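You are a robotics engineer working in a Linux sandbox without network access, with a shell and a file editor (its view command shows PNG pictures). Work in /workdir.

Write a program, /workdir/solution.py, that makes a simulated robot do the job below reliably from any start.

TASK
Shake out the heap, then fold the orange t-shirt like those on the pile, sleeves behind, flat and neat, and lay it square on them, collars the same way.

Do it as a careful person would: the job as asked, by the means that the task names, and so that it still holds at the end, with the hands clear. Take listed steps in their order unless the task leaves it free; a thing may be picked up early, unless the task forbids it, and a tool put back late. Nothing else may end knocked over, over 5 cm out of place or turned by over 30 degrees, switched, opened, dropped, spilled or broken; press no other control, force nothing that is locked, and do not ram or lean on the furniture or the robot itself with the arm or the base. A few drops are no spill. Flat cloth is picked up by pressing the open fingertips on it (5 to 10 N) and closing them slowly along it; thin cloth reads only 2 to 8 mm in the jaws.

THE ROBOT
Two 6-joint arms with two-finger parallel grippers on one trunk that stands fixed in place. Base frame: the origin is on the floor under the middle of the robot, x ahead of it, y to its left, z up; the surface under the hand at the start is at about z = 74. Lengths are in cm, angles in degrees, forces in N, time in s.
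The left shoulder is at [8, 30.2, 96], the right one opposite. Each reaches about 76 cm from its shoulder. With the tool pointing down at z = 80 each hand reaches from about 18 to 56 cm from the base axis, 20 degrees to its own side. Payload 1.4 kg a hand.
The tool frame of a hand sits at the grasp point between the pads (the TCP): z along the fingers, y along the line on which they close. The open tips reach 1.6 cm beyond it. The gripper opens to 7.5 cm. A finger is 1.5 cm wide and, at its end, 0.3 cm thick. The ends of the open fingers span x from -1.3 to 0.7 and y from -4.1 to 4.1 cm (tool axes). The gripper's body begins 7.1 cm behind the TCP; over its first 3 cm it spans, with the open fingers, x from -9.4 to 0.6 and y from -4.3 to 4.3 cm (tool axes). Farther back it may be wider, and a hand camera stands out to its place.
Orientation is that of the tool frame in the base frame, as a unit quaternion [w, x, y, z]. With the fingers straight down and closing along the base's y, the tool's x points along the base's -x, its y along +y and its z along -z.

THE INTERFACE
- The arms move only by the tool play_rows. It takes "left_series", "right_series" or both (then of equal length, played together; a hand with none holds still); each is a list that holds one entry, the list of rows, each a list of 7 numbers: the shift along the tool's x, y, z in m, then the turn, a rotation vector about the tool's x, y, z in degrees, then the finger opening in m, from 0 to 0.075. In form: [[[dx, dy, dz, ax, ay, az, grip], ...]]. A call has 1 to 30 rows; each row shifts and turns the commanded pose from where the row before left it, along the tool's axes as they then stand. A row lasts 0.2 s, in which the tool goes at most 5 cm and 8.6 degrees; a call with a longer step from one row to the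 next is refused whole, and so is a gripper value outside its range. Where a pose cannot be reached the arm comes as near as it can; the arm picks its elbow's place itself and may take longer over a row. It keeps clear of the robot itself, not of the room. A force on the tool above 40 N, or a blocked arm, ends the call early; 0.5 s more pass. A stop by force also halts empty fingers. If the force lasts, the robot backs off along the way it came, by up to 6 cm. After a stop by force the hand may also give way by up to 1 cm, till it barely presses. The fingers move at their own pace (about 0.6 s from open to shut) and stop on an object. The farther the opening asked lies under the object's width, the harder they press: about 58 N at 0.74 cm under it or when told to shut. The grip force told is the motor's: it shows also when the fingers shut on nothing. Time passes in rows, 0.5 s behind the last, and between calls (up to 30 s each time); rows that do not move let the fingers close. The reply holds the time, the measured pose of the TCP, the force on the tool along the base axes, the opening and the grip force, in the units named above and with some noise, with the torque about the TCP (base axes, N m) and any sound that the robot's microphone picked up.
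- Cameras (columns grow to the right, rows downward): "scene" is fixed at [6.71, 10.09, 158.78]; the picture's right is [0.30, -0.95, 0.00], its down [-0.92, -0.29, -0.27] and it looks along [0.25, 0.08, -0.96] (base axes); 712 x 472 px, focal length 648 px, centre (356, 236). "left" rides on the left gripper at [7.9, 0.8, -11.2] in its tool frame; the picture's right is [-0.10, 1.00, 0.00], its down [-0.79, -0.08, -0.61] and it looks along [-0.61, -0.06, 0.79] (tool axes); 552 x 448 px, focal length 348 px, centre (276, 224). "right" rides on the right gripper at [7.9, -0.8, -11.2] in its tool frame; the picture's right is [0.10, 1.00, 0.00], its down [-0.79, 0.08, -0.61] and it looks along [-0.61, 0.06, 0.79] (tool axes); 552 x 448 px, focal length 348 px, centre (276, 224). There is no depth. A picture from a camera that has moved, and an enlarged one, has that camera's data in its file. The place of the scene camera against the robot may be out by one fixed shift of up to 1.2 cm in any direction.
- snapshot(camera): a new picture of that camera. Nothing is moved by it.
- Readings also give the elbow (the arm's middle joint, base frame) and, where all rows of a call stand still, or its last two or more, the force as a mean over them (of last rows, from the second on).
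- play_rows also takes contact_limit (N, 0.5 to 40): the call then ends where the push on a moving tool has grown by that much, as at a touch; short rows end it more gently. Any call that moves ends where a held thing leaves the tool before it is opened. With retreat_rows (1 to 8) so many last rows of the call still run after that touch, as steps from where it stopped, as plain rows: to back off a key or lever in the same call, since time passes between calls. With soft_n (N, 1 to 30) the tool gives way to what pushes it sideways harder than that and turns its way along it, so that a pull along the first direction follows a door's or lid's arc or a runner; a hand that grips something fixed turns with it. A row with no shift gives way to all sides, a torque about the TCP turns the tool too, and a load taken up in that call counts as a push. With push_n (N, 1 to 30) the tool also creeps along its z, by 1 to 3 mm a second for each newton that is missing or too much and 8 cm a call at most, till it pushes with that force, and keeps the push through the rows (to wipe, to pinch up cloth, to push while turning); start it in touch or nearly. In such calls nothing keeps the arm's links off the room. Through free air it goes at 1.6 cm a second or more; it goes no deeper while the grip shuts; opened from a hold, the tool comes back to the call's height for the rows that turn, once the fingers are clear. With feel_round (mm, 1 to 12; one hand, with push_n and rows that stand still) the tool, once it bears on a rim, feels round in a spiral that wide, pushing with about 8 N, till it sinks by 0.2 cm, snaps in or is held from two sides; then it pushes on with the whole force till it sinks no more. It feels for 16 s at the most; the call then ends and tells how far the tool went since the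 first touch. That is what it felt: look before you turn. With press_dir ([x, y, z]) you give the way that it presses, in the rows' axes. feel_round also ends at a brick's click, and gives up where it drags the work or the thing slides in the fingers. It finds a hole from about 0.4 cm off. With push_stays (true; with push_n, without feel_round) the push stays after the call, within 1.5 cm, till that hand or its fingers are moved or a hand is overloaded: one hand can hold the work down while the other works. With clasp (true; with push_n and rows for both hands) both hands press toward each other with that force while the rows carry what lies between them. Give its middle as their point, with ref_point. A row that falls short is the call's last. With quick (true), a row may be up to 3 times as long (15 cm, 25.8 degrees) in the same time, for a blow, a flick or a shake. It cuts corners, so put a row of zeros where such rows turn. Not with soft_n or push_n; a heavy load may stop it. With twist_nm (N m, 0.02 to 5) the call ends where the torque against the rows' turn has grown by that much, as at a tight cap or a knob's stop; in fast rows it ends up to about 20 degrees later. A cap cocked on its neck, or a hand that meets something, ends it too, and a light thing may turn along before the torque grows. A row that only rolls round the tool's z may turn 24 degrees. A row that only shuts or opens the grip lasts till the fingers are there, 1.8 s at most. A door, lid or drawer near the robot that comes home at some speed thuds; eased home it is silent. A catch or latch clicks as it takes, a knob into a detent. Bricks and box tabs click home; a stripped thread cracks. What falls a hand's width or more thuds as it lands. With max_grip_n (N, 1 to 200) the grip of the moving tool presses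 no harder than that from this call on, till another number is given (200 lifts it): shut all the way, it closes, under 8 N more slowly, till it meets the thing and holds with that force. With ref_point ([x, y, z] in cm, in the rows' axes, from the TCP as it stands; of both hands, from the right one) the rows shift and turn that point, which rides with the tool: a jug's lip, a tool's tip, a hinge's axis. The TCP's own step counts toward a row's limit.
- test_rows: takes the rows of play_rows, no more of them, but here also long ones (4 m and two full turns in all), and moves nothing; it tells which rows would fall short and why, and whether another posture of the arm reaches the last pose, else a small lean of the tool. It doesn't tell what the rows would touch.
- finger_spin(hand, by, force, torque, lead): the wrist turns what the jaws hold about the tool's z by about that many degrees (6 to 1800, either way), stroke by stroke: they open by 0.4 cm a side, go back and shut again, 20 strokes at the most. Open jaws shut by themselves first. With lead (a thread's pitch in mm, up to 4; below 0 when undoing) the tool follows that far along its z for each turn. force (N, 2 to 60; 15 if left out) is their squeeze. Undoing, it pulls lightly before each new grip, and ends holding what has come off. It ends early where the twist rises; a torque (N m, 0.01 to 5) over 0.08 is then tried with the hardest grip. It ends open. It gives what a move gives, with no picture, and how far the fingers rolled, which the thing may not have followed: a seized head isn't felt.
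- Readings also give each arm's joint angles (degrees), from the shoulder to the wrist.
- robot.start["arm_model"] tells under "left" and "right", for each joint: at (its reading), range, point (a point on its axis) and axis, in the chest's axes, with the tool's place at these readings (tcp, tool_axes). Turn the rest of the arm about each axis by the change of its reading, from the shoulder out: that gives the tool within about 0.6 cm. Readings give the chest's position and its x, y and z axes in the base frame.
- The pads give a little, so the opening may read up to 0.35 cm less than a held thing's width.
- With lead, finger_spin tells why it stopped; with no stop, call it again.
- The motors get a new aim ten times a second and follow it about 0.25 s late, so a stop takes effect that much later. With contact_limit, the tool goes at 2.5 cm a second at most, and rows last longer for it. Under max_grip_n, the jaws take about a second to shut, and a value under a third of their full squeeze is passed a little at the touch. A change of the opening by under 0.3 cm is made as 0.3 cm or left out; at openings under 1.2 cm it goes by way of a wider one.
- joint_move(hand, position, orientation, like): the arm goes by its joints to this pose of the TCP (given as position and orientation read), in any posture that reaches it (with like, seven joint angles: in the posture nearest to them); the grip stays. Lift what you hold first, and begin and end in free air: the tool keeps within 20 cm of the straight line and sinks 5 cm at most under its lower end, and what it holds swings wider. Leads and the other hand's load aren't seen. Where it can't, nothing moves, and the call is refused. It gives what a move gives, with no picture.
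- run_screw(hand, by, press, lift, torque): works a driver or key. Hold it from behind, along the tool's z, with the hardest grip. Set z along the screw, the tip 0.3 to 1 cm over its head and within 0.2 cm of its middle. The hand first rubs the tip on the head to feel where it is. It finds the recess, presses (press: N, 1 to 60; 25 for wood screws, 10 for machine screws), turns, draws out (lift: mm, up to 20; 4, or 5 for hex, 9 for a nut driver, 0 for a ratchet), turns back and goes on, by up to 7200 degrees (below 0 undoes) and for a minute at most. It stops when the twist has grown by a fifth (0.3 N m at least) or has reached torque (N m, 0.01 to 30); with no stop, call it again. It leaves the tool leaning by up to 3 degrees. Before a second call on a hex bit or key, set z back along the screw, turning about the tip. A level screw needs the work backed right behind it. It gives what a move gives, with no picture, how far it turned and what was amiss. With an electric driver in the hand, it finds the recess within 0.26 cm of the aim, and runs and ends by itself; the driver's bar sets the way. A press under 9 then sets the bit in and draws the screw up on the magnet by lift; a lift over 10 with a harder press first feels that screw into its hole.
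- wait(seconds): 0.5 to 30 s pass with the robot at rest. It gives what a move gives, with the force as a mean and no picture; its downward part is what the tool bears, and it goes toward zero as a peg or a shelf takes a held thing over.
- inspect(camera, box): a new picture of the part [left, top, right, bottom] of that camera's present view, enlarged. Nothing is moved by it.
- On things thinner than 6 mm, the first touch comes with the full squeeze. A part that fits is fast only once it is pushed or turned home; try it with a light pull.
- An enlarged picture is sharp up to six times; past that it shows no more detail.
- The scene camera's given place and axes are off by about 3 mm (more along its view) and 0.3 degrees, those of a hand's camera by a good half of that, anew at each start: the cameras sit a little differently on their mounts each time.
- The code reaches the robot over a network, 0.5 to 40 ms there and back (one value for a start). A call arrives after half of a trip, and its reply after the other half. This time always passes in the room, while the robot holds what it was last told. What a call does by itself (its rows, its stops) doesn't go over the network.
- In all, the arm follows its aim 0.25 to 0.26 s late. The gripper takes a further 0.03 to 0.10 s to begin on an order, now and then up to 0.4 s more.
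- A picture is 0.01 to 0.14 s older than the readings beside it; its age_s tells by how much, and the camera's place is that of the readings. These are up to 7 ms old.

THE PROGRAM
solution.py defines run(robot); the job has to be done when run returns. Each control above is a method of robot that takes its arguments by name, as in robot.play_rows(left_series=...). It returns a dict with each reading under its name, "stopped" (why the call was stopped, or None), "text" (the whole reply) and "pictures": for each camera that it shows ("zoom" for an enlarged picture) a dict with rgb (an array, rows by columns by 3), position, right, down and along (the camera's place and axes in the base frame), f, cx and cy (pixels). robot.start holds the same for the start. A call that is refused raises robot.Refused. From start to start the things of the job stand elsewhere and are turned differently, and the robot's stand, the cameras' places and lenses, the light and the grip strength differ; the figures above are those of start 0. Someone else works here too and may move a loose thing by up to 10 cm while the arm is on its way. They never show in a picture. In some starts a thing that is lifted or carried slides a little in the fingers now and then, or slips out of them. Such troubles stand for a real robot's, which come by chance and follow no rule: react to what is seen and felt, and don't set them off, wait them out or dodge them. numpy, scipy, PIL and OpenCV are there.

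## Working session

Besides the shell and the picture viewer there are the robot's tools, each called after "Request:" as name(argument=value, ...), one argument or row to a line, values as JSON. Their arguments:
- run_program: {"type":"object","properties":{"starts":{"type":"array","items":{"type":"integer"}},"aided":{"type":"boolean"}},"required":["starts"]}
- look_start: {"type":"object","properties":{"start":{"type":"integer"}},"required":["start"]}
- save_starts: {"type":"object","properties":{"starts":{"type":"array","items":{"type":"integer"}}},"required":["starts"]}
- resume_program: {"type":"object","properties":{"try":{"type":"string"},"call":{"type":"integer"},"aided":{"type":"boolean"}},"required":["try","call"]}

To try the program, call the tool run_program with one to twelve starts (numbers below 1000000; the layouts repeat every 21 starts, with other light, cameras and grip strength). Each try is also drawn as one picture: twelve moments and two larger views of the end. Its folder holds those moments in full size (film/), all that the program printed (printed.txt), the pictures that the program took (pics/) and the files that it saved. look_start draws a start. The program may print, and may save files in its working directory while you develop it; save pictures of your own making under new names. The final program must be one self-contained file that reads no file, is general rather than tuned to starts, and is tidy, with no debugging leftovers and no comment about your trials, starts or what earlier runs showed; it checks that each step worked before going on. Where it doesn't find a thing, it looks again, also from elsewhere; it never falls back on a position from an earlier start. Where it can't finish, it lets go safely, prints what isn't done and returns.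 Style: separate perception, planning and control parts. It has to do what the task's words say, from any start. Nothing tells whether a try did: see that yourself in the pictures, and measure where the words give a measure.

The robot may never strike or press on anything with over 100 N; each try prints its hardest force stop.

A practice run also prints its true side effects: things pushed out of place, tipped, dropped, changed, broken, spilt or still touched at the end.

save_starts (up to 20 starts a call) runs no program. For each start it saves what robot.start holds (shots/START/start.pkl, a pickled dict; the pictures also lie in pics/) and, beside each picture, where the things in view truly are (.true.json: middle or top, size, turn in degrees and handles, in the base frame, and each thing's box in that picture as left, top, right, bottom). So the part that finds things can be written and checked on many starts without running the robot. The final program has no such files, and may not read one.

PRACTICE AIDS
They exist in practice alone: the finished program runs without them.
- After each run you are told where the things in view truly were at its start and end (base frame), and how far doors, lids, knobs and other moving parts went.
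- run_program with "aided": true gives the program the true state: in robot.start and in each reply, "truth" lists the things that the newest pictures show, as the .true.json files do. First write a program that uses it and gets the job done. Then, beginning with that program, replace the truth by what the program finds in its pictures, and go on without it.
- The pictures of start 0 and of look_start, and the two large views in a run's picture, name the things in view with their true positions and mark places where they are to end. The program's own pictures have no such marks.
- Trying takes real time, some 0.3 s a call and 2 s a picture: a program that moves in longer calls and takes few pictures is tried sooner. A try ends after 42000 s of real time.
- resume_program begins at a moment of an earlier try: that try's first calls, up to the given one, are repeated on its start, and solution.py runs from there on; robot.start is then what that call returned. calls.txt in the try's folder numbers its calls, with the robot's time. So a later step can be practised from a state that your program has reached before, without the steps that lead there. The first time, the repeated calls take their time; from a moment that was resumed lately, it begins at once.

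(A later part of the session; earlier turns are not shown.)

```bash
cd /workdir; cat src/f_task.py
```

```text
# ------------------------------------------------------------------ the job

MIDDLE = 16.0  # the y along which the shirt is spread out
BENCH = Place(vec(37, 33), -38.0)  # where it lies between its two folds
DOT_TO_FOLD = 15.2
DOT_ON_PILE = vec(-2.6, 0.0)
PACKET_TOP = PILE_TOP + 2.6
SIDE_LINE = {LEFT: 1.8, RIGHT: 28.6}  # how far from the cross fold each hand holds the side fold
# Ways of the hands, as (distance along the lay, height[, forward tilt]).
WHIP = [(45.5, 143.5), (34.5, 144.5), (30.5, 149.5), (42.5, 146.5), (53.5, 137.5), (66.5, 135.5), (61.5, 145), (62.5, 143),
        (62.5, 128.5), (57, 117), (48.5, 106), (40, 96)]
CROSS_LAY = [(32, 108), (26, 103.5), (2, 81, 15), (-1, 77.3, 25)]
SIDE_LAY = [(-2.5, 126.5), (18, 107.5), (14, 104), (-11.3, 86, 20), (-14.3, 82.2, 30)]


class Job:
    def __init__(self, robot):
        self.arms = Arms(robot)
        self.eyes = Eyes(robot, self.arms)
        self.pile = self.home = self.edge = None
        self.on_pile, self.top_dot = False, DOT_ON_PILE

    # ---- looking and pinching

    def park(self, sides=SIDES):
        goals = {side: parked(side) for side in sides if norm(self.arms.command[side][0] - parked(side)[0]) > 1}
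        if goals:
            self.arms.travel(goals, 0.045)
        for side in sides:
            self.arms.anchor(side)

    def doubts(self, outline, place, size):
        """The parts of an outline's rim, on a rectangle of the table, beyond which the cloth may go on unseen."""
        rim = outline.rim[~outline.by_table]
        rim = rim[(place.outside(rim, size) < 0) & (rim[:, 0] > self.edge + 2.5) & (rim[:, 1] < TABLE_LEFT)
                  & (self.pile.outside(rim, BOARD_SIZE) > 5)]
        return rim if len(rim) * CELL > 3 else rim[:0]

    def survey(self, place, size, sides=SIDES, height=TABLE + 0.6):
        """The shirt's outline; these free hands look at what the fixed camera misses of it on a rectangle."""
        self.park(sides)
        views, spots = self.eyes.look("scene"), place.grid(size, 10)
        spots = spots[(spots[:, 0] > self.edge + 1) & (spots[:, 1] < TABLE_LEFT)]
        for side in sides:
            try:
                outline = Outline(views, self.pile, height)
                if not len(self.doubts(outline, place, size)):
                    return outline
            except Trouble:
                pass
            closer = self.eyes.look_at(side, spots, unseen(views, spots))
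            error = hand_error(closer[0], views, place.origin, 34)
            note("aligned", side, *error)
            views = views + [view.moved(*error) for view in closer]
        return Outline(views, self.pile, height)

    def pinch(self, pinches, views):
        """Pinch places found in these views, each hand steered by its own camera; a miss is tried again, deeper inside."""
        for _ in range(2):
            pinches = {side: pinch._replace(spot=np.maximum(pinch.spot, (self.edge + 1.5, -np.inf))) for side, pinch in pinches.items()}
            poses, steered = plan_pinches(pinches, self.arms.command, self.pile), {}
            self.arms.hover(poses)
            for side, pinch in pinches.items():
                _, shift = hand_error(self.eyes.glance(side), views, pinch.spot, 13)
                note("hover", side, pinch, shift)
                steered[side] = pinch._replace(spot=pinch.spot - shift * min(1, 2.5 / (norm(shift) + 1e-6)), yaw=yaw_of(poses[side][1]))
            self.arms.press_and_close(plan_pinches(steered, self.arms.command, self.pile))
            pinches = {side: pinch._replace(spot=pinch.spot + pinch.deeper) for side, pinch in pinches.items() if not self.arms.holds(side)}
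            if not pinches:
                return
            self.arms.let_go(pinches)
        raise Trouble("the fingers caught no cloth")

    # ---- the pile

    def fit_pile(self, guess):
        """Look over the pile, and again from elsewhere as long as it isn't seen well; gives its place and the views."""
        self.park()
        views = self.eyes.look("scene")
        self.edge = self.edge or near_edge(views)
        searched = [Place(shoulder(RIGHT)[:2] + 40 * towards(heading), 0.0) for heading in (-5, -55, 40)]
        place = guess or searched.pop(0)
        for _ in range(5):
            spots = place.grid(FOLDED_SIZE + 4, 7)
            views += self.eyes.look_at(RIGHT, spots, unseen(views, spots))
            pile, quality = find_pile(views, guess)
            note("pile", pile, quality)
            if quality > 0.5:
                return pile, views
            guess, place = None, pile if quality > 0.25 or not searched else searched.pop(0)
        raise Trouble("the pile was not found")

    def find_top_dot(self, pile, views):
        """The disc on the pile's top shirt: as the fixed camera shows it, else as seen from just above."""
        near, height = pile.spot(*DOT_ON_PILE), PACKET_TOP if self.on_pile else PILE_TOP
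        dot = find_dot([view for view in views if view.hand is None], near, height)
        return find_dot(self.eyes.look_down(RIGHT, at_height(near, height)), near, height) if dot is None else dot

    def locate_pile(self, guess):
        """Find the pile's heading by its rim and its exact place by the disc on top."""
        self.pile, views = self.fit_pile(guess)
        dot = self.find_top_dot(self.pile, views)
        note("top dot", None if dot is None else self.pile.local(dot))
        if dot is not None and norm(self.pile.local(dot) - self.top_dot) < 4.5:
            self.pile = Place(dot, self.pile.heading).moved(*-self.top_dot)

    def move_pile(self, misfit):
        """Slide the pile about as long as that makes its place fit better."""
        for _ in range(5):
            push = plan_push(self.pile, misfit)
            if push is None:
                break
            expected = Place(*after_push(self.pile.origin, self.pile.heading, push))
            note("push", push, expected, misfit(*expected))
            try:
                self.arms.push_pile(self.pile, push)
            except Trouble as trouble:
                note("TROUBLE push", trouble)
                self.arms.follow([self.arms.path(RIGHT).rise(TABLE + 14)])
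                expected = self.pile
            self.locate_pile(expected)

    def restore_pile(self):
        """Slide the pile back to where it stood."""
        home = self.home
        if home is not None:
            self.locate_pile(self.pile)
            self.move_pile(lambda origin, heading: (norm(origin - home.origin) / 1.5) ** 2 + (wrap(heading - home.heading) / 3.5) ** 2)
            self.home = None if norm(self.pile.origin - home.origin) < 3 else home

    # ---- shaking out

    def take_tips(self, outline, tips):
        """Pinch the cloth just inside a point of its rim, with each hand named."""
        inward = {side: outline.inward(tip) for side, tip in tips.items()}
        self.pinch({side: Pinch(tip + 2.2 * inward[side], 1.8 * inward[side], bearing(inward[side])) for side, tip in tips.items()},
                   outline.views)

    def pick_up(self):
        """Take the shirt by its rim, wherever that is within easy reach; gives the hand that holds it."""
        if self.on_pile:
            self.park()
            self.on_pile, self.top_dot = False, DOT_ON_PILE
            self.pinch({RIGHT: Pinch(self.pile.spot(-11), 4 * self.pile.axes[0], self.pile.heading + 90, height=PILE_TOP)},
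                       self.eyes.look("scene"))
            self.arms.carry(way(RIGHT, self.arms.command[RIGHT][0] + 35 * UP))
            return RIGHT
        self.park()
        try:
            outline = Outline(self.eyes.look("scene"), self.pile, TABLE + 1.5)
        except Trouble:
            outline = self.survey(Place(vec(48, MIDDLE), 0.0), (50, 64), height=TABLE + 1.5)
        costs = {side: np.maximum(radius_of(side, outline.rim) - 48, 0) + 2 * np.maximum(self.edge + 11 - outline.rim[:, 0], 0)
                 + 3 * np.maximum(8 - self.pile.outside(outline.rim, BOARD_SIZE), 0) + 0.1 * norm(outline.rim - vec(38, 0))
                 + 5 * ~outline.by_table + 3 * (side == LEFT) for side in SIDES}
        side = min(SIDES, key=lambda side: costs[side].min())
        self.take_tips(outline, {side: outline.rim[costs[side].argmin()]})
        return side

    def leave_to(self, keeper):
        """Leave the shirt to one hand, and take the other away."""
        other = OTHER[keeper]
        if self.arms.holds(other):
            self.arms.carry({**way(keeper, vec(36, 10 + 8 * SIGN[keeper], 112)), **way(other, vec(38, 10 + 22 * SIGN[other], 104))}, speed=6)
        self.arms.let_go([other])
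        self.park([other])

    def shake(self, side):
        """Shake the shirt out as it hangs from one hand."""
        top = vec(36, 10 - 4 * SIGN[side], 146)
        self.arms.carry(way(side, self.arms.command[side][0] + 15 * UP, top), speed=8)
        self.arms.whip(way(side, top - 9 * UP, top, top - 9 * UP, top, top))

    def take_tail(self, holder, length):
        """Shake the shirt, trail it over the table and take its lowest point with the other hand."""
        taker, trail = OTHER[holder], Place(vec(max(35, self.edge + 13), 8), 78 * SIGN[holder])
        self.shake(holder)
        for _ in range(3):
            reach = min(40, length - 18)
            self.arms.carry(way(holder, at_height(trail.spot(-12), min(146, TABLE + length + 12)),
                                at_height(trail.spot(reach), TABLE + max(15, length - reach - 6))), speed=6)
            outline = self.survey(trail.moved(-12), (30, 26), [taker])
            tip = outline.tip(-trail.axes[0])
            note("tail", tip)
            if radius_of(taker, tip) < PINCH_REACH - 2 and self.pile.outside(tip, BOARD_SIZE) > 4:
                return self.take_tips(outline, {taker: tip})
            length = np.clip(length - trail.local(tip)[0], 35, 90)
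        raise Trouble("the shirt's end did not come within reach")

    def hang(self):
        """Lift the shirt between the hands and stretch it; gives its ridge."""
        place, ridge = Place(vec(32, MIDDLE), 0.0), Ridge(np.clip(self.arms.span() - 3, 32, 58) / 2)
        self.arms.carry(ridge.way(place, [(3, 112), (0, 138)]), speed=6)
        return self.arms.tauten(ridge, place, 138)

    def lay_away(self, ridge):
        """Lay the hanging shirt down with its lowest edge toward the robot, still holding it; gives its outline."""
        place, ridge = Place(vec(max(31, self.edge + 9), MIDDLE), 0.0), ridge.wider(-0.8)
        far, depth = 69 - place.origin[0], np.interp(2 * ridge.half, (45, 60, 70, 75), (66, 58, 51, 46))
        for allowed in (13, 21):
            self.arms.carry(ridge.way(place, [(-1, min(146, TABLE + depth + 9))]), rest=3)
            self.arms.carry(ridge.way(place, [(1, TABLE + depth), (far - 3, TABLE + max(10, depth - 0.9 * (far - 4))), (far, 84)]))
            try:
                outline = Outline(self.eyes.look("scene"), self.pile)
                landed = place.local(outline.tip(vec(-1, 0)))[0]
            except Trouble:
                landed = 28
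            note("landed", landed)
            if -7 < landed < allowed:
                return outline
            depth = np.clip(depth - landed + 2, 24, 66)
        raise Trouble("the shirt's lower edge did not come within reach")

    def take_hem(self, outline, corners):
        """Pinch these two ends of the hem, the first with the left hand."""
        place = Place(np.mean(corners, 0), bearing(corners[0] - corners[1]) - 90)
        self.pinch({side: Pinch(corner + vec(2.0, -1.5 * SIGN[side]) @ place.axes, vec(1.4, -1.4 * SIGN[side]) @ place.axes,
                                place.heading + 90, 40, place.heading) for side, corner in zip(SIDES, corners)}, outline.views)

    def take_lowest(self, ridge):
        """Move the nearer hand on to the corner that hangs lowest, or both to the hem if that does; gives those hands."""
        outline = self.lay_away(ridge)
        tip = outline.tip(vec(-1, 0))
        band = Place(vec(tip[0], MIDDLE), 0.0), (22, 64)
        doubts = self.doubts(outline, *band)
        side = LEFT if tip[1] > MIDDLE or radius_of(RIGHT, tip) > PINCH_REACH - 2 else RIGHT
        if len(doubts):
            side = LEFT if doubts[:, 1].mean() > outline.spots[outline.spots[:, 0] < tip[0] + 11, 1].mean() else RIGHT
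            note("doubts", len(doubts), doubts.mean(0), side)
            self.arms.let_go([side])
            outline = self.survey(*band, [side])
        corners = outline.hem()
        takers = SIDES if corners else (side,)
        self.arms.let_go([side for side in takers if self.arms.holds(side)])
        if corners:
            self.take_hem(outline, corners)
        else:
            self.take_tips(outline, {side: outline.tip(vec(-1, 0))})
        return takers

    def find_hem(self):
        """Shake the shirt out and go from corner to corner till it hangs by both ends of its hem; gives that ridge."""
        failures, grips = 0, [SIDES]
        for _ in range(18):
            holders = self.arms.holders()
            try:
                if not holders:
                    first = self.pick_up()
                    self.take_tail(first, 60)
                    self.leave_to(OTHER[first])
                elif len(holders) == 1:
                    self.take_tail(holders[0], 76)
                    grips = [(OTHER[holders[0]],)]
                elif len(grips) > 5 or grips[1:][-3:] == 3 * grips[-1:]:
                    self.leave_to(grips[-1][0])
                else:
                    ridge = self.hang()
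                    if grips[-1] == SIDES and -8.5 < 2 * ridge.half - HEM_WIDTH < 2.5:
                        return ridge
                    if grips[-1] == SIDES or 2 * ridge.half < HEM_WIDTH:
                        self.leave_to(grips[-1][0])
                    else:
                        grips.append(self.take_lowest(ridge))
                failures = 0
            except Trouble as trouble:
                note("TROUBLE hem", trouble)
                failures, holders = failures + 1, self.arms.holders()
                self.leave_to(holders[0]) if holders and failures < 2 else self.put_down()
        raise Trouble("the hem was not found")

    def fling(self, ridge):
        """Whip the shirt out by its hem and let it land flat, collar away; gives the place of its hem."""
        place, hem = Place(vec(0, MIDDLE), 0.0), max(24, self.edge + 1)
        self.arms.carry(ridge.wider(0.6).way(place, [(57.5, 147)]), rest=3)
        self.arms.whip(ridge.wider(0.6).way(place, WHIP))
        self.arms.carry(ridge.way(place, [(hem + 3, 80), (hem, 77.3)]), speed=3.5)
        self.arms.let_go()
        return place.moved(hem - 1.5)

    def turn_round(self):
        """Swap the ends of the hem between the hands, so that the shirt's other face will come up."""
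        ridge, place = Ridge(12), Place(vec(max(39, self.edge + 16), 0), -90.0)
        for half, back, angle, height in ((18, 20, 90, 132), (15, 31, 60, 128), (13, 30, 45, 100)):
            self.arms.carry(Ridge(half).way(place.moved(-back, 0, angle), [(0, height)]), speed=6)
        self.arms.carry(ridge.way(place, [(-10, 82), (0, 77.5)]), speed=4)
        self.arms.let_go()
        outline = self.survey(place, (12, 34))
        self.take_tips(outline, {side: outline.tip(unit(vec(1, -0.5 * sign)) @ place.axes, place.spot(0, -sign * ridge.half))
                                 for side, sign in SIGN.items()})

    def spread(self):
        """Get the shirt to lie flat and face up; gives the line along which to fold it across, its width and the views."""
        rumpled, face_up = 0, False
        for _ in range(7):
            ridge = self.find_hem()
            place = self.fling(ridge)
            try:
                outline = self.survey(place.moved(26), (52, 54))
                body, width = outline.body(place)
                dot = find_dot(outline.views, body.spot(44), TABLE + 0.4)
                note("spread", body, width, None if dot is None else body.local(dot))
                if width and dot is not None:
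                    return body.moved(body.local(dot)[0] - DOT_TO_FOLD), width, outline.views
                rumpled, face_up = 0 if width else rumpled + 1, not width and (face_up or dot is not None)
                self.take_hem(outline, [outline.tip(unit(vec(-1, sign)), place.spot(0, ridge.half * sign)) for sign in SIGN.values()])
                if rumpled > 1:
                    rumpled, face_up = 0, False
                    self.leave_to(LEFT)
                elif not face_up:
                    face_up = True
                    self.turn_round()
            except Trouble as trouble:
                note("TROUBLE spread", trouble)
                face_up, holders = False, self.arms.holders()
                self.leave_to(holders[0]) if holders else self.put_down()
        raise Trouble("the shirt would not lie flat")

    # ---- folding

    def fold_across(self, line, width, views):
        """Lift the shirt by its side seams on this line, and lay it on the bench with its lower half underneath."""
        self.pinch({side: Pinch(line.spot(0, (width / 2 - 2.2) * sign), -1.3 * sign * line.axes[1], line.heading, 30, line.heading + 80)
                    for side, sign in SIGN.items()}, views)
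        ridge = self.arms.ridge(line.heading)
        taut = ridge.wider(2.8 + 0.6 * max(0, HEM_WIDTH - width))
        note("ridge", ridge)
        self.arms.carry(ridge.wider(-1).way(line, [(0, 84), (2, 104)]))
        self.arms.carry(ridge.wider(-1).way(BENCH, [(26, 116)]))
        self.arms.carry(taut.way(BENCH, [(33, 112)]), speed=2.5, rest=2)
        self.arms.carry(taut.way(BENCH, CROSS_LAY), speed=3.5)
        self.arms.let_go()

    def locate_top(self):
        """If the shirt lies well on the bench: its frame at the middle of the fold, how much too long it is, and the views."""
        outline = self.survey(BENCH.moved(14, -4), (44, 44))
        fold, length, right, left = outline.top_half(BENCH)
        dot = find_dot(outline.views, fold.spot(DOT_TO_FOLD), TABLE + 0.8)
        if dot is None:
            raise Trouble("the print does not show on the folded shirt")
        heading = knit_heading(outline.views[0], Place(dot, fold.heading), TABLE + 0.8) or fold.heading
        u, v = fold.local(dot)
        note("half", fold, length, right - v, left - v, heading, u, v)
        longer = u - FOLDED_SIZE[0] / 2 - DOT_ON_PILE[0]
        if (abs(longer) > 2.4 or abs(length - FOLDED_SIZE[0]) > 4 or abs(heading - fold.heading) > 6
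                or min(v - right, left - v) < FOLDED_SIZE[1] / 2 + 3):
            raise Trouble("the fold across is not neat")
        return Place(dot, heading).moved(-u), longer, outline.views

    def take_side_line(self, top, views):
        """Pinch all layers at both ends of the line along which the right side is to be folded, and lift them."""
        side_line = -FOLDED_SIZE[1] / 2
        self.pinch({side: Pinch(top.spot(SIDE_LINE[side], side_line), sign * top.axes[0], top.heading + 90, 20, top.heading)
                    for side, sign in SIGN.items()}, views)
        line = top.moved(np.mean([*SIDE_LINE.values()]), side_line, 90)
        ridge = self.arms.ridge(line.heading)
        note("ridge", ridge)
        self.arms.carry(ridge.wider(-0.5).way(line, [(0, 84), (4, 100), (6, 124)]), speed=3.5)
        return ridge

    def lay_error(self):
        """How far the laid shirt is shifted and turned on the pile, if the fixed camera shows its print."""
        views, wanted = self.eyes.look("scene"), self.pile.spot(*self.top_dot)
        dot = find_dot(views, wanted, PACKET_TOP)
        if dot is None:
            return np.zeros(3)
        heading = knit_heading(views[0], Place(dot, self.pile.heading), PACKET_TOP) or self.pile.heading
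        return vec(*self.pile.local(dot) - self.top_dot, heading - self.pile.heading)

    def lay_on_pile(self, top, longer, views):
        """Lay the shirt on the pile, to the left and back, so that both sides end up behind it; lay it anew till it is square."""
        ridge = self.take_side_line(top, views)
        aim = self.pile.moved(np.mean([*SIDE_LINE.values()]) - (FOLDED_SIZE[0] + longer) / 2)
        self.arms.carry(ridge.way(aim.moved(angle=90), [(6, 128)]), speed=3.5)
        self.on_pile, self.top_dot = True, DOT_ON_PILE + (longer / 2, 0)
        for tries_left in (2, 1, 0):
            place = aim.moved(angle=90)
            self.arms.carry(ridge.wider(3.5).way(place, [(-3, 128)]), speed=2.5, rest=3)
            self.arms.carry(ridge.wider(3.5).way(place, SIDE_LAY), speed=2.5)
            error = self.lay_error()
            note("laid", error)
            if not tries_left or (np.abs(error) < (1.1, 1.0, 2.6)).all():
                break
            aim = aim.moved(*-0.9 * np.clip(error, (-4, -4, -9), (4, 4, 9)))
            self.arms.carry(ridge.wider(2).way(place, [(-11.3, 86, 20), (3, 104), (2, 122)]), speed=4)
        self.arms.let_go()

    def check_packet(self):
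        """Make sure that the shirt lies square on the pile, print up, with nothing hanging over."""
        pile, views = self.fit_pile(self.pile)
        dot, wanted = self.find_top_dot(self.pile, views), self.top_dot
        self.top_dot = vec(np.inf, 0) if dot is None else self.pile.local(dot)
        note("packet", self.top_dot - wanted, overhang(views, pile), self.pile.local(pile.origin), pile.heading - self.pile.heading)
        if np.abs(self.top_dot - wanted).max() > 2.6 or overhang(views, pile) > 15:
            raise Trouble("the shirt does not lie square on the pile")

    def put_down(self):
        """Lay whatever the hands hold in the middle of the table, and let it go."""
        holders, place = self.arms.holders(), Place(vec(44, MIDDLE), 0.0)
        try:
            if len(holders) == 1:
                self.leave_to(holders[0])
            if holders:
                self.on_pile, self.top_dot = False, DOT_ON_PILE
                ways = Ridge(13).way(place, [(0, 132), (0, 86)])
                self.arms.carry({side: ways[side] for side in holders})
        finally:
            self.arms.let_go()
            self.park()

    def fold(self):
        """One go at the whole job."""
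        if self.pile is None:
            self.pile, _ = self.fit_pile(None)
        self.fold_across(*self.spread())
        self.locate_top()
        self.locate_pile(self.pile)
        self.home = self.home or self.pile
        self.move_pile(lay_strain)
        self.lay_on_pile(*self.locate_top())
        self.check_packet()
        self.restore_pile()
        self.park()


def run(robot):
    job = Job(robot)
    for _ in range(3):
        try:
            return job.fold()
        except Trouble as trouble:
            print("Not done:", trouble)
            note("TROUBLE job", trouble)
            for step in (job.put_down, job.restore_pile, job.park):
                try:
                    step()
                except Trouble as trouble:
                    print("Not tidied up:", trouble)
                    note("TROUBLE tidy", trouble)
```

```bash
cd /workdir; cat src/e_control.py src/b_kinematics.py
```

```text
# ------------------------------------------------------------------ control


class Arms:
    """Drives both hands and keeps track of what they were last told."""

    def __init__(self, robot):
        self.robot, self.state = robot, robot.start
        self.command = {side: (*self.pose(side), OPEN) for side in SIDES}
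        self.adrift = set()  # hands whose commanded pose is known only roughly, as a move ended early

    def pose(self, side):
        w, x, y, z = self.state[side + "_orientation"]
        return vec(*self.state[side + "_position"]), Rotation.from_quat([x, y, z, w]).as_matrix()

    def gap(self, side):
        return self.state[side + "_finger_gap"]

    def holds(self, side):
        return self.command[side][2] == 0 and self.gap(side) > 0.07

    def holders(self):
        return [side for side in SIDES if self.holds(side)]

    def path(self, side):
        return Path(side, *self.command[side])

    def play(self, poses, **options):
        """Play one row for each (point, frame, grip); a call that ends early is a Trouble."""
        for first in range(0, len(next(iter(poses.values()))), 30):
            series, before = {}, dict(self.command)
            for side, steps in poses.items():
                rows = []
                for point, frame, grip in steps[first:first + 30]:
                    origin, axes, _ = self.command[side]
                    spin = Rotation.from_matrix(axes.T @ frame).as_rotvec(degrees=True)
                    rows.append([*map(float, axes.T @ (point - origin) / 100), *map(float, spin), round(float(grip), 4)])
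                    self.command[side] = (point, frame, grip)
                series[side + "_series"] = [rows]
            note("check", self, poses, first)
            try:
                self.state = self.robot.play_rows(**series, **options)
            except self.robot.Refused as refusal:
                self.command = before
                raise Trouble(f"a move was refused: {refusal}")
            note("moved", self, poses)
            if self.state["stopped"] or "out of reach" in self.state["text"]:
                for side in poses:
                    self.command[side] = (*self.pose(side), min(OPEN, self.gap(side) / 100) * (self.gap(side) > 1.5))
                    self.adrift.add(side)
                raise Trouble(f"a move ended early: {self.state['stopped'] or 'out of reach'}")

    def follow(self, paths, speed=4.6):
        """Play paths together at this many cm a row."""
        if speed > 5:
            self.play(sample_paths(list(paths), speed, 2 * speed), quick=True)
        else:
            self.play(sample_paths(list(paths), speed, 8))

    def travel(self, goals, grip=None, low=None):
        """Swing free hands to their poses, one after the other if they would meet; then straight down to low."""
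        plans = []
        for late in (None, *goals):
            paths = {}
            for side in SIDES:
                path = paths[side] = self.path(side)
                path.rise(min(85, goals[side][0][2]) if side in goals else 0)
                for its_turn in (side != late, side == late):
                    path.swing(*goals[side], grip) if its_turn and side in goals else path.stay(0)
            gap = clearance(*[(paths[side].points, paths[side].frames) for side in SIDES])[len(Path.PARTS):].min()
            plans.append((gap, paths))
            if gap > 2.5:
                break
        paths = max(plans, key=lambda plan: plan[0])[1]
        if low is not None:
            for side in goals:
                paths[side].stay(0.7).line(*low[side], rows=2, fit=False)
        self.follow([paths[side] for side in goals], speed=8)

    def anchor(self, side):
        """Tell a hand in free air its pose anew, if that has become uncertain."""
        if side in self.adrift:
            point, frame, _ = self.command[side]
            x, y, z, w = Rotation.from_matrix(frame).as_quat().tolist()
            try:
                self.state = self.robot.joint_move(hand=side, position=point.tolist(), orientation=[w, x, y, z],
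                                                   like=list(self.state[side + "_joint angles"]))
            except self.robot.Refused:
                return
            note("anchored", side, self.pose(side)[0] - point, angle_between(self.pose(side)[1], frame))
            self.adrift.remove(side)

    def hover(self, poses):
        """Bring the open fingers just over the poses at which they will pinch."""
        self.travel({side: (point + 8 * UP, frame) for side, (point, frame) in poses.items()}, 0.045,
                    {side: (point + 2 * UP, frame) for side, (point, frame) in poses.items()})

    def press_and_close(self, poses):
        """Press the open fingertips on the cloth and shut them along it."""
        paths = []
        for side, (point, frame) in poses.items():
            point = point - at_height(0.4 * towards(heading_of(side, point)), 0)
            path = self.path(side).line(point + 1.8 * UP, frame, rows=1, fit=False).line(point, frame, rows=2, fit=False)
            paths.append(path.line(*braced(side, point, frame, -PRESS * UP), rows=3, fit=False).stay(1).stay(3, 0))
        self.follow(paths)

    def let_go(self, sides=SIDES):
        """Open the fingers a little, then lift them off the cloth."""
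        paths = []
        for side in sides:
            path = self.path(side).stay(2, max(0.03, self.command[side][2]))
            back = np.clip(radius_of(side, path.end) - 60, 0, 5) * towards(heading_of(side, path.end))
            paths.append(path.line(path.end + at_height(-back, np.clip(110 - path.end[2], 0, 7))))
        if paths:
            self.follow(paths)

    def span(self):
        """How far apart the hands' fingertips are."""
        left, right = (self.pose(side)[0] + TIP * self.command[side][1][:, 2] for side in SIDES)
        return norm(left - right)

    def ridge(self, heading):
        """The ridge that the hands hold now, if it faces this way."""
        return Ridge(self.span() / 2, tuple(wrap(yaw_of(self.command[side][1]) - heading) for side in SIDES))

    def carry(self, ways, speed=4.6, rest=0):
        """Take what the hands hold through these poses, then rest some rows."""
        paths = []
        for side, poses in ways.items():
            path = self.path(side).rise(TABLE + 3)
            for pose in poses:
                path.line(*pose)
            paths.append(path.stay(rest))
        self.follow(paths, speed)

    def whip(self, ways):
        """Throw what the hands hold through these poses, one quick row for each."""
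        rows = {side: [] for side in ways}
        for side, poses in ways.items():
            _, frame, grip = self.command[side]
            for point, wanted in poses:
                spin = Rotation.from_matrix(frame.T @ wanted).as_rotvec(degrees=True)
                frame = frame @ Rotation.from_rotvec(spin * min(1, 20 / max(norm(spin), 1e-6)), degrees=True).as_matrix()
                rows[side].append((point, frame, grip))
        self.play(rows, quick=True)

    def tauten(self, ridge, place, height):
        """Draw the hands apart till the cloth holds them back; gives the ridge at its own length."""
        while ridge.half < 41 and 2 * ridge.half - self.span() < 2.4:
            ridge = ridge.wider(3.6)
            self.carry(ridge.way(place, [(0, height)]), speed=1.8)
        note("taut", 2 * ridge.half, self.span())
        return ridge.wider(-1.3 * (2 * ridge.half - self.span()))

    def _feel_table(self, point, frame):
        """Touch down with the right hand's shut fingertips; gives how far below their reading they really are."""
        point = point + (TABLE - in_tool(point, frame, SHUT_TIP)[:, 2].min()) * UP
        self.travel({RIGHT: (point + 13 * UP, frame)}, 0.0, {RIGHT: (point + 4 * UP, frame)})
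        self.follow([self.path(RIGHT).line(*braced(RIGHT, point, frame, -1.5 * UP), rows=6, fit=False).stay(1)])
        sag = in_tool(*self.pose(RIGHT), SHUT_TIP)[:, 2].min() - TABLE
        note("sag", sag)
        return np.clip(sag, -0.3, 0.2)

    def push_pile(self, pile, push):
        """Push the pile by its board with the right hand, keeping the fingertips just off the table."""
        poses = push_poses(pile, push)
        point, frame, inward = poses[0]
        sag = self._feel_table(point - 4 * inward, frame)
        ways = [(point - 2.5 * inward, frame)] + [(point + inward * min(step, 1), frame)
                                                  for step, (point, frame, inward) in enumerate(poses)]
        raised = 0.0
        for point, frame in ways:
            self.follow([self.path(RIGHT).line(point + (sag + raised) * UP, frame, rows=2, fit=False)], speed=1.8)
            note("step", raised, {RIGHT: self.pose(RIGHT)[0] - point - sag * UP})
            raised += 0.7 * np.clip(point[2] + sag - self.pose(RIGHT)[0][2], -1, 1)
        path, inward = self.path(RIGHT), poses[-1][2]
        self.follow([path.line(path.end - 3.5 * inward + 0.8 * UP, rows=2, fit=False).line(path.end - inward + 12 * UP)])


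class Eyes:
    """Takes pictures, and remembers how each camera renders the table."""

    def __init__(self, robot, arms):
        self.robot, self.arms, self.wood_colours = robot, arms, {}
        self.wood_colours[LEFT] = View(robot.start["pictures"][LEFT], (*arms.pose(LEFT), arms.gap(LEFT))).wood_colour

    def _view(self, camera, picture):
        hand = (*self.arms.pose(camera), self.arms.gap(camera)) if camera in SIDES else None
        view = View(picture, hand, self.wood_colours.get(camera))
        self.wood_colours[camera] = view.wood_colour
        note("view", camera, picture, view)
        return view

    def glance(self, camera):
        return self._view(camera, self.robot.snapshot(camera=camera)["pictures"][camera])

    def look(self, camera):
        """A view from a camera, and a closer, darker one where part of the table is burnt out."""
        views = [self.glance(camera)]
        box = views[0].burnt_box()
        if box:
            views.append(self._view(camera, self.robot.inspect(camera=camera, box=box)["pictures"]["zoom"]))
        return views

    def look_at(self, side, spots, wanted):
        """Views of some spots, above all the wanted ones, from a pose of the hand that is made for them."""
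        self.arms.travel({side: viewpoint(side, spots, wanted, self.arms.command[OTHER[side]])}, 0.0)
        return self.look(side)

    def look_down(self, side, point):
        """Views from just above a point, where the slant of the hand's camera matters least."""
        self.arms.travel({side: (point + 8 * UP, leaning(side, point + 8 * UP))}, OPEN)
        return self.look(side)
# ------------------------------------------------------------------ kinematics

TIP = 1.6
JOINT_RANGE = np.array([[-148, 173], [-88, 118], [2, 175], [-88, 88], [2, 178], [-118, 118]], float)
JOINT_GIVE = vec(0.72, 0.75, 0.7, 2.8, 4.5, 5.0)  # degrees per N m
JOINT_DRAG = vec(0.2, 1.0, 0.8, 0.7, 0.5, 0.5)  # degrees lost to friction
UPPER_ARM, FOREARM, WRIST_LINK = 26.4, np.hypot(24.5, 6.0), 7.4
FOREARM_BEND = np.degrees(np.arctan2(6.0, 24.5))
WRIST_TO_TCP = vec(4.4, 0.0, 16.63)
LEVEL_TOOL = np.array([[0, 0, 1], [0, 1, 0], [-1, 0, 0]], float)
# Balls (x, y, z, radius in the tool frame) that stand for the hand against fixed things and against the other arm.
HAND_HULL = np.array([[7.9, 0, -11.2, 3.2], [0, 3.8, 1, 1], [0, -3.8, 1, 1], [-1, 3.8, -7, 1.8], [-1, -3.8, -7, 1.8],
                      [-8, 3.5, -8, 1.8], [-8, -3.5, -8, 1.8], [-4.4, 0, -14, 3.8]])
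HAND_BALLS = np.array([[9, 0, -12.5, 1], [0, 5, -0.8, 1], [0, -5, -0.8, 1], [-0.5, 5, -7.6, 1], [-0.5, -5, -7.6, 1],
                       [-9.7, 3.9, -6.1, 1.1], [-9.7, -3.9, -6.1, 1.1], [-4.4, 0, -11, 2], [-4.4, 0, -16, 3.4],
                       [3, 0, -11, 0.5]])
ARM_RADII = np.concatenate([HAND_BALLS[:, 3], [3.5, 6.2, 5, 4, 3.5, 5.1, 5, 5, 5, 5]])


def tool_frame(yaw, pitch, roll=0.0):
    """Tool axes as columns; a pitch of 90 points the fingers straight down."""
    return turn(2, yaw) @ turn(1, pitch) @ LEVEL_TOOL @ turn(2, roll)


def yaw_of(frame):
    return bearing(frame[..., :2, 1]) - 90


def shoulder(side):
    return vec(6.0, 30.0 * SIGN[side], 96.0)


def heading_of(side, point):
    return bearing(np.asarray(point)[..., :2] - shoulder(side)[:2])


def radius_of(side, point):
    return norm(np.asarray(point)[..., :2] - shoulder(side)[:2])


def in_tool(point, frame, offsets):
    return point[..., None, :] + offsets @ np.swapaxes(frame, -1, -2)


def arm_chain(side, q):
    """Shoulder, elbow, wrist, hand and TCP positions and the tool frame for joint angles q."""
    s = -SIGN[side]
    yaw = turn(2, s * q[..., 0])
    root = shoulder(side) + yaw @ vec(2, 0, 0)
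    elbow = root + yaw @ turn(1, q[..., 1]) @ vec(0, 0, UPPER_ARM)
    wrist = elbow + yaw @ turn(1, q[..., 1] + q[..., 2] - 90) @ vec(24.5, 0, 6)
    link = yaw @ turn(1, q[..., 1] + q[..., 2] + q[..., 3] - 90)
    hand = wrist + link @ vec(WRIST_LINK, 0, 0)
    frame = link @ turn(2, -s * (q[..., 4] - 90)) @ turn(0, s * q[..., 5]) @ LEVEL_TOOL
    return np.stack([root, elbow, wrist, hand, hand + frame @ WRIST_TO_TCP], -2), frame


def solve_arm(side, point, frame):
    """Joint angles for a tool pose, and how much farther the arm could stretch."""
    s = -SIGN[side]
    hand = point - frame @ WRIST_TO_TCP - shoulder(side)
    yaw = bearing(hand)
    m = turn(2, -yaw) @ frame @ LEVEL_TOOL.T
    pitch = np.degrees(np.arctan2(-m[..., 2, 0], m[..., 0, 0]))
    swing = np.degrees(np.arcsin(np.clip(m[..., 1, 0], -1, 1)))
    m = turn(2, -swing) @ turn(1, -pitch) @ m
    roll = np.degrees(np.arctan2(m[..., 2, 1], m[..., 1, 1]))
    out = norm(hand[..., :2]) - 2 - WRIST_LINK * np.cos(np.radians(pitch))
    high = hand[..., 2] + WRIST_LINK * np.sin(np.radians(pitch))
    span = np.maximum(np.hypot(out, high), 1e-6)

    def corner(a, b, opposite):
        return np.degrees(np.arccos(np.clip((a ** 2 + b ** 2 - opposite ** 2) / (2 * a * b), -1, 1)))

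    q2 = np.degrees(np.arctan2(out, high)) - corner(UPPER_ARM, span, FOREARM)
    q3 = 180 - corner(UPPER_ARM, FOREARM, span) + FOREARM_BEND
    q = np.stack([s * yaw, q2, q3, wrap(pitch - (q2 + q3 - 90)), 90 - s * swing, s * roll], -1)
    return q, UPPER_ARM + FOREARM - span


def plate_gap(point, frame):
    """Gap between the hand and the plate that carries the arms."""
    beyond = np.abs(in_tool(point, frame, HAND_HULL[:, :3]) - vec(0, 0, 80.5)) - vec(16.5, 45, 2.5)
    return (norm(np.maximum(beyond, 0)) + np.minimum(beyond.max(-1), 0) - HAND_HULL[:, 3]).min(-1)


def margins(side, point, frame):
    """Room left at each joint limit and to the robot's own body and the table; negative where there is none."""
    q, slack = solve_arm(side, point, frame)
    hull, radius = in_tool(point, frame, HAND_HULL[:, :3]), HAND_HULL[:, 3]
    off = hull - shoulder(side)
    off[..., 2] = np.maximum(off[..., 2] - 2, 0)
    post = norm(off) - radius - 6.5
    chain, _ = arm_chain(side, q)
    root, bone = chain[..., :1, :], chain[..., 1:2, :] - chain[..., :1, :]
    along = np.clip(((hull - root) * bone).sum(-1, keepdims=True) / UPPER_ARM ** 2, 0, 1)
    upper = norm(hull - root - along * bone) - radius - 4.5
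    table = (hull[..., 2] - radius - TABLE)[..., [0, 3, 4, 5, 6, 7]] + vec(0.8, 0, 0, 0, 0, 0)
    gaps = np.stack([slack - 0.2, plate_gap(point, frame), post.min(-1), upper.min(-1), table.min(-1) + 0.2], -1) - 0.5
    return np.concatenate([np.minimum(q - JOINT_RANGE[:, 0], JOINT_RANGE[:, 1] - q) - 4, 3 * gaps], -1)


def reachable(side, point, frame):
    return margins(side, point, frame).min(-1) > -0.5


def fit_frames(side, points, frames):
    """Turn each frame as little as it takes to make its point reachable."""
    nudges = np.stack([turn(axis, 1.0) for axis in range(3)])
    for _ in range(30):
        now = margins(side, points, frames)
        short = np.maximum(-now, 0)
        if short.max() < 0.2:
            break
        slope = margins(side, points[:, None], nudges @ frames[:, None]) - now[:, None]
        slope = np.clip(slope, -4, 4) * (short > 0)[:, None]
        step = np.linalg.solve(slope @ np.swapaxes(slope, 1, 2) + 0.01 * np.eye(3), slope @ short[..., None])[..., 0]
        step *= np.minimum(1, 8 / np.maximum(norm(step), 1e-9))[:, None]
        frames = Rotation.from_rotvec(step, degrees=True).as_matrix() @ frames
    return frames


def fit_frame(side, point, frame):
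    return fit_frames(side, np.asarray(point, float)[None], frame[None])[0]


def arm_balls(side, point, frame):
    q, _ = solve_arm(side, point, frame)
    chain, _ = arm_chain(side, q)
    root, elbow, wrist = (chain[..., k:k + 1, :] for k in range(3))
    link = turn(2, -SIGN[side] * q[..., 0]) @ turn(1, q[..., 1] + q[..., 2] + q[..., 3] - 90)
    part = np.linspace(0, 1, 5)[:, None]
    return np.concatenate([in_tool(point, frame, HAND_BALLS[:, :3]), wrist + (link @ vec(7.9, 0, 6.7))[..., None, :],
                           elbow + part * (wrist - elbow), root + part[:4] * (elbow - root)], -2)


def clearance(left, right):
    """Gap between the two arms, each given as (TCP, frame)."""
    a, b = arm_balls(LEFT, *left), arm_balls(RIGHT, *right)
    return (norm(a[..., :, None, :] - b[..., None, :, :]) - ARM_RADII[:, None] - ARM_RADII).min((-1, -2))


def braced(side, point, frame, push):
    """The pose to command so that the soft arm rests at (point, frame) while its tool pushes with that force."""
    q, _ = solve_arm(side, point, frame)
    moved = arm_chain(side, q[..., None, :] + 0.01 * np.eye(6))[0][..., -1, :] - arm_chain(side, q)[0][..., -1:, :]
    torque = moved @ push / np.radians(1.0)
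    chain, frame = arm_chain(side, q + JOINT_GIVE * torque + JOINT_DRAG * np.tanh(torque / 0.2))
    return chain[..., -1, :], frame
```

```bash
cd /workdir; cat dev/hooks.py dev/t_all.py; cat dev/score.py; cat tmp/cls.py; cat tmp/idx.py
```

```text
# ---- development only
import time as _time, pickle as _pickle, sys as _sys, os as _os, glob as _glob, traceback as _tb
np.set_printoptions(suppress=True, precision=1, linewidth=250)
_D = {'t': _time.time(), 'calls': 0, 'job': None, 'ck': [], 'views': [], 'truth': None}
def log(*a):
    with open('log.txt', 'a') as f: print(*a, file=f)
def _who():
    f = _sys._getframe(2); names = []
    while f and f.f_code.co_name not in ('run', 'go'):
        if f.f_code.co_name not in ('play', 'follow', '<listcomp>', '<genexpr>', '_view', 'glance'): names.append(f.f_code.co_name)
        f = f.f_back
    return '<'.join(names[:3])
def _truth(r):
    out = ''
    for t in r.get('truth') or []:
        if t['name'] == 'orange t-shirt' and _os.environ.get('NOT'): pass
        elif t['name'] == 'orange t-shirt': out += f" T {t['own_corners']} neck {t['neck']} open {t['lies_open']} top {t['top_z']}"
        elif t['name'].startswith(('folded', 'shirt board')): out += f" P{t['centre'][2]:.0f} {t['centre'][:2]} {t['yaw'] + 90}"
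    return out
class TimeUp(BaseException): pass
class Spy:
    def __init__(s, robot): s.r = robot; s.start = robot.start; s.Refused = robot.Refused
    def __getattr__(s, name):
        def call(**kw):
            if _D.get('last', {}).get('clock', 0) > _D.get('limit', 1e9): raise TimeUp()
            _D['calls'] += 1; r = getattr(s.r, name)(**kw); _D['last'] = r
            return r
        return call
def _state(job):
    return {'command': dict(job.arms.command), 'woods': dict(job.eyes.wood_colours),
            'job': {k: (('Place', v.origin, v.heading) if isinstance(v, Place) else v) for k, v in job.__dict__.items() if k not in ('arms', 'eyes')}}
def note(kind, *a):
    if kind == 'check':
        b, poses, first = a; n = len(next(iter(poses.values()))[first:first + 30])
        for side, steps in poses.items():
            P = np.array([s[0] for s in steps[first:first + n]]); m = margins(side, P, np.array([s[1] for s in steps[first:first + n]])); m[P[:, 2] < 77.5, -1] = 0
            if m.min() < -3.5: k = m.min(1).argmin(); log('WARN reach', _who(), side, P[k], m[k].argmin(), round(m.min(), 1))
        cl = min(clearance(*[(poses[s][k] if s in poses else b.command[s])[:2] for s in SIDES]) for k in range(first, first + n))
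        if cl < 2: log('WARN clearance', _who(), round(cl, 1))
    elif kind == 'moved':
        b, poses = a; r = b.state; out = f"#{_D['calls']} [{_who()}] {_time.time() - _D['t']:.0f}s t={r['clock']}"; _D['t'] = _time.time()
        for s in poses:
            p, R = b.pose(s); out += f" | {s[0]} {p} e{p - b.command[s][0]} {angle_between(R, b.command[s][1]):.0f}d F{np.round(r[s + '_wrist_force']).astype(int)} g{b.gap(s)}"
        for l in r['text'].split('\n'):
            if l and not (l.startswith(('left_', 'right_', 'chest', 'clock')) or 'joints allow' in l): out += '\n    ! ' + l
        log(out)
        if _D['job']:
            _D['ck'].append((r['clock'], list(r['left_position']) + list(r['right_position']), _state(_D['job']))); _pickle.dump(_D['ck'], open('ck.pkl', 'wb'))
    elif kind == 'outline': pass
    elif kind == 'hover':
        F = _D['job'].arms.command[a[0]][1]; log('   hover', a[0][0], a[1].spot, f'c{a[1].closing:.0f} yaw {yaw_of(F):.0f} lean {np.degrees(np.arccos(-F[2, 2])):.0f} shift', a[2])
        _D['views'][-1]['pinch'] = (tuple(a[1]), a[2]); _pickle.dump(_D['views'], open('views.pkl', 'wb'))
    elif kind == 'step':
        log('   step', round(a[0], 1), *[f"{s[0]} {e}" for s, e in a[1].items()], _truth(_D['job'].arms.robot.snapshot(camera='right')) if 0 else '')
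    elif kind == 'view':
        cam, pic, v = a; r = _D['last']
        _D['views'].append({'call': _D['calls'], 'camera': cam, 'zoom': 'zoom' in r['pictures'], 'who': _who(), 'hand': v.hand, 'wood': v.wood_colour, 'truth': r.get('truth'),
                            'poses': {s: _D['job'].arms.pose(s) for s in SIDES}, 'state': _state(_D['job'])})
        _pickle.dump(_D['views'], open('views.pkl', 'wb')); t = _truth(r)
        log(f"#{_D['calls']} see {cam}{'(zoom)' if 'zoom' in r['pictures'] else ''}{t if t != _D['truth'] else ''}"); _D['truth'] = t or _D['truth']
    else:
        log('  ', kind, *[(f'({x.origin[0]:.1f},{x.origin[1]:.1f},{x.heading:.1f})' if isinstance(x, Place) else round(float(x), 2) if isinstance(x, (float, np.floating)) else x) for x in a])
def make_job(robot, resume=None):
    if resume and LEFT not in robot.start['pictures']: robot.start['pictures'][LEFT] = robot.snapshot(camera=LEFT)['pictures'][LEFT]
    job = _D['job'] = Job(Spy(robot))
    if resume:
        r = robot.start; key = np.array(list(r['left_position']) + list(r['right_position']))
        ck = [c for f in _glob.glob(f'/workdir/runs/{resume}/ck.pkl') for c in _pickle.load(open(f, 'rb'))]
        c = min(ck, key=lambda c: abs(c[0] - r['clock']) + norm(key - c[1])); log('restore', c[0], r['clock'], norm(key - c[1]))
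        job.arms.command = c[2]['command']; job.eyes.wood_colours = c[2]['woods']
        job.__dict__.update({k: (Place(*v[1:]) if isinstance(v, tuple) and v[:1] == ('Place',) else v) for k, v in c[2]['job'].items()})
    return job
_run = run
def run(robot):
    try: go(robot)
    except Trouble as e: log('TROUBLE', e)
    except TimeUp: log('TIME UP')
    except Exception: log('CRASH', _tb.format_exc())

def ticket(n):
    for k in range(n):
        try: _os.close(_os.open(f'/workdir/tmp/tk/{k}', _os.O_CREAT | _os.O_EXCL)); return k
        except FileExistsError: pass
    return 0

def tr(job, place, cams=('scene',), tag=''):
    job.eyes.glance(cams[0]); T = _D['last'].get('truth') or []; t = [x for x in T if x['name'] == 'orange t-shirt']
    P = [x for x in T if x['name'].startswith('folded') and x['centre'][2] > 77]
    if place is None: place = Place(vec(*P[0]['centre'][:2]), P[0]['yaw'] + 90) if P else job.pile
    for t in t: log('   LOCAL', tag, 'own', [np.round(place.local(vec(*c)), 1).tolist() for c in t['own_corners'] + [t['neck']]], 'box', [np.round(place.local(vec(*c)), 1).tolist() for c in t['corners']], t['lies_open'], t['top_z'])
_le = Job.lay_error
def _lay_error(self):
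    e = _le(self); tr(self, self.pile, tag='laid'); return e
Job.lay_error = _lay_error
_cp = Job.check_packet
def _check(self):
    self.park(); tr(self, None, tag='free'); _cp(self)
Job.check_packet = _check
_fa = Job.fold_across
def _fold_across(self, *a):
    _D['limit'] += 150; _fa(self, *a)
Job.fold_across = _fold_across
def go(robot):
    job = make_job(robot); _D['limit'] = 290
    if ticket(100) % 2: SIDE_LINE[RIGHT] = 26.0
    log('side line', SIDE_LINE)
    job.fold(); tr(job, None, tag='end')
"score the classifier on the labelled pictures"
from off import *
from multiprocessing import Pool
D=pickle.load(open('/workdir/tmp/labels.pkl','rb'))
def one(f):
    d=D[f]; v=View(load(f),d['hand'],d['wood']); L=cv2.imdecode(d['L'],0)
    return [((L==k).sum(),(bad[L==k]>.5).sum(),(good[L==k]>.5).sum()) for k,good,bad in ((1,v.cloth,v.wood+v.grey),(2,v.cloth,v.wood+v.grey),(3,v.wood,v.cloth))]
if __name__=='__main__':
    cv2.setNumThreads(1); K=list(D)[::int(sys.argv[1]) if sys.argv[1:] else 1]
    S=np.array(Pool(2).map(one,K),float); cam=np.array([D[f]['camera']=='scene' for f in K])
    for name,m in (('scene',cam),('hand',~cam)):
        for k,n in enumerate(('soft','pile','wood')):
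            s=S[:,k]; ok=m&(s[:,0]>1500); bad=s[:,1]/np.maximum(s[:,0],1)*ok
            print(name,n,ok.sum(),'bad %.2f%% good %.1f%% pics>2%%: %d >10%%: %d'%(100*bad[ok].mean(),100*(s[ok,2]/s[ok,0]).mean(),(bad>.02).sum(),(bad>.1).sum()),
                  ' '.join('%s:%d=%d'%(D[K[i]]['run'].replace('_start','/'),D[K[i]]['call'],100*bad[i]) for i in bad.argsort()[::-1][:6]))
import sys; sys.path.insert(0,'/workdir/dev')
from sheet import *
ims=[]
for a in sys.argv[1:]:
    run,calls=a.split(':'); R=run_views(run)
    for c in calls.split(','):
        r=[r for r in R if r['call']==int(c)][0]; v=r['load']()
        ims+=[cv2.resize(load(r['file'])['rgb'],(460,305)),cv2.resize(np.dstack([v.cloth,v.wood,v.grey])*255,(460,305))]
        print(a,c,r['camera'],v.wood_colour)
show(ims,4)
import sys; sys.path.insert(0,'/workdir/dev')
from sheet import *
import sol
_w=View._wood_limit
def w(self,orange,warm):
    self.o=orange; self.lim=_w(self,orange,warm); return self.lim
View._wood_limit=w
def col(a): return cv2.applyColorMap(np.uint8(np.clip((a+.1)/.45,0,1)*255),cv2.COLORMAP_TURBO)[...,::-1]
ims=[]
for a in sys.argv[1:]:
    run,calls=a.split(':'); R=run_views(run)
    for c in calls.split(','):
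        r=[r for r in R if r['call']==int(c)][0]; v=r['load']()
        ims+=[cv2.resize(x,(400,265)) for x in (col(v.o),col(v.lim))]
        print(a,c,r['camera'],[round(float(x),2) for x in v.wood_colour])
bar=col(np.tile(np.linspace(-.1,.35,400),(265,1))).copy()
for x in (0,.1,.2,.3): cv2.putText(bar,'|%.1f'%x,(int((x+.1)/.45*400),100),0,.6,(0,0,0),2)
show(ims+[bar],4)
```

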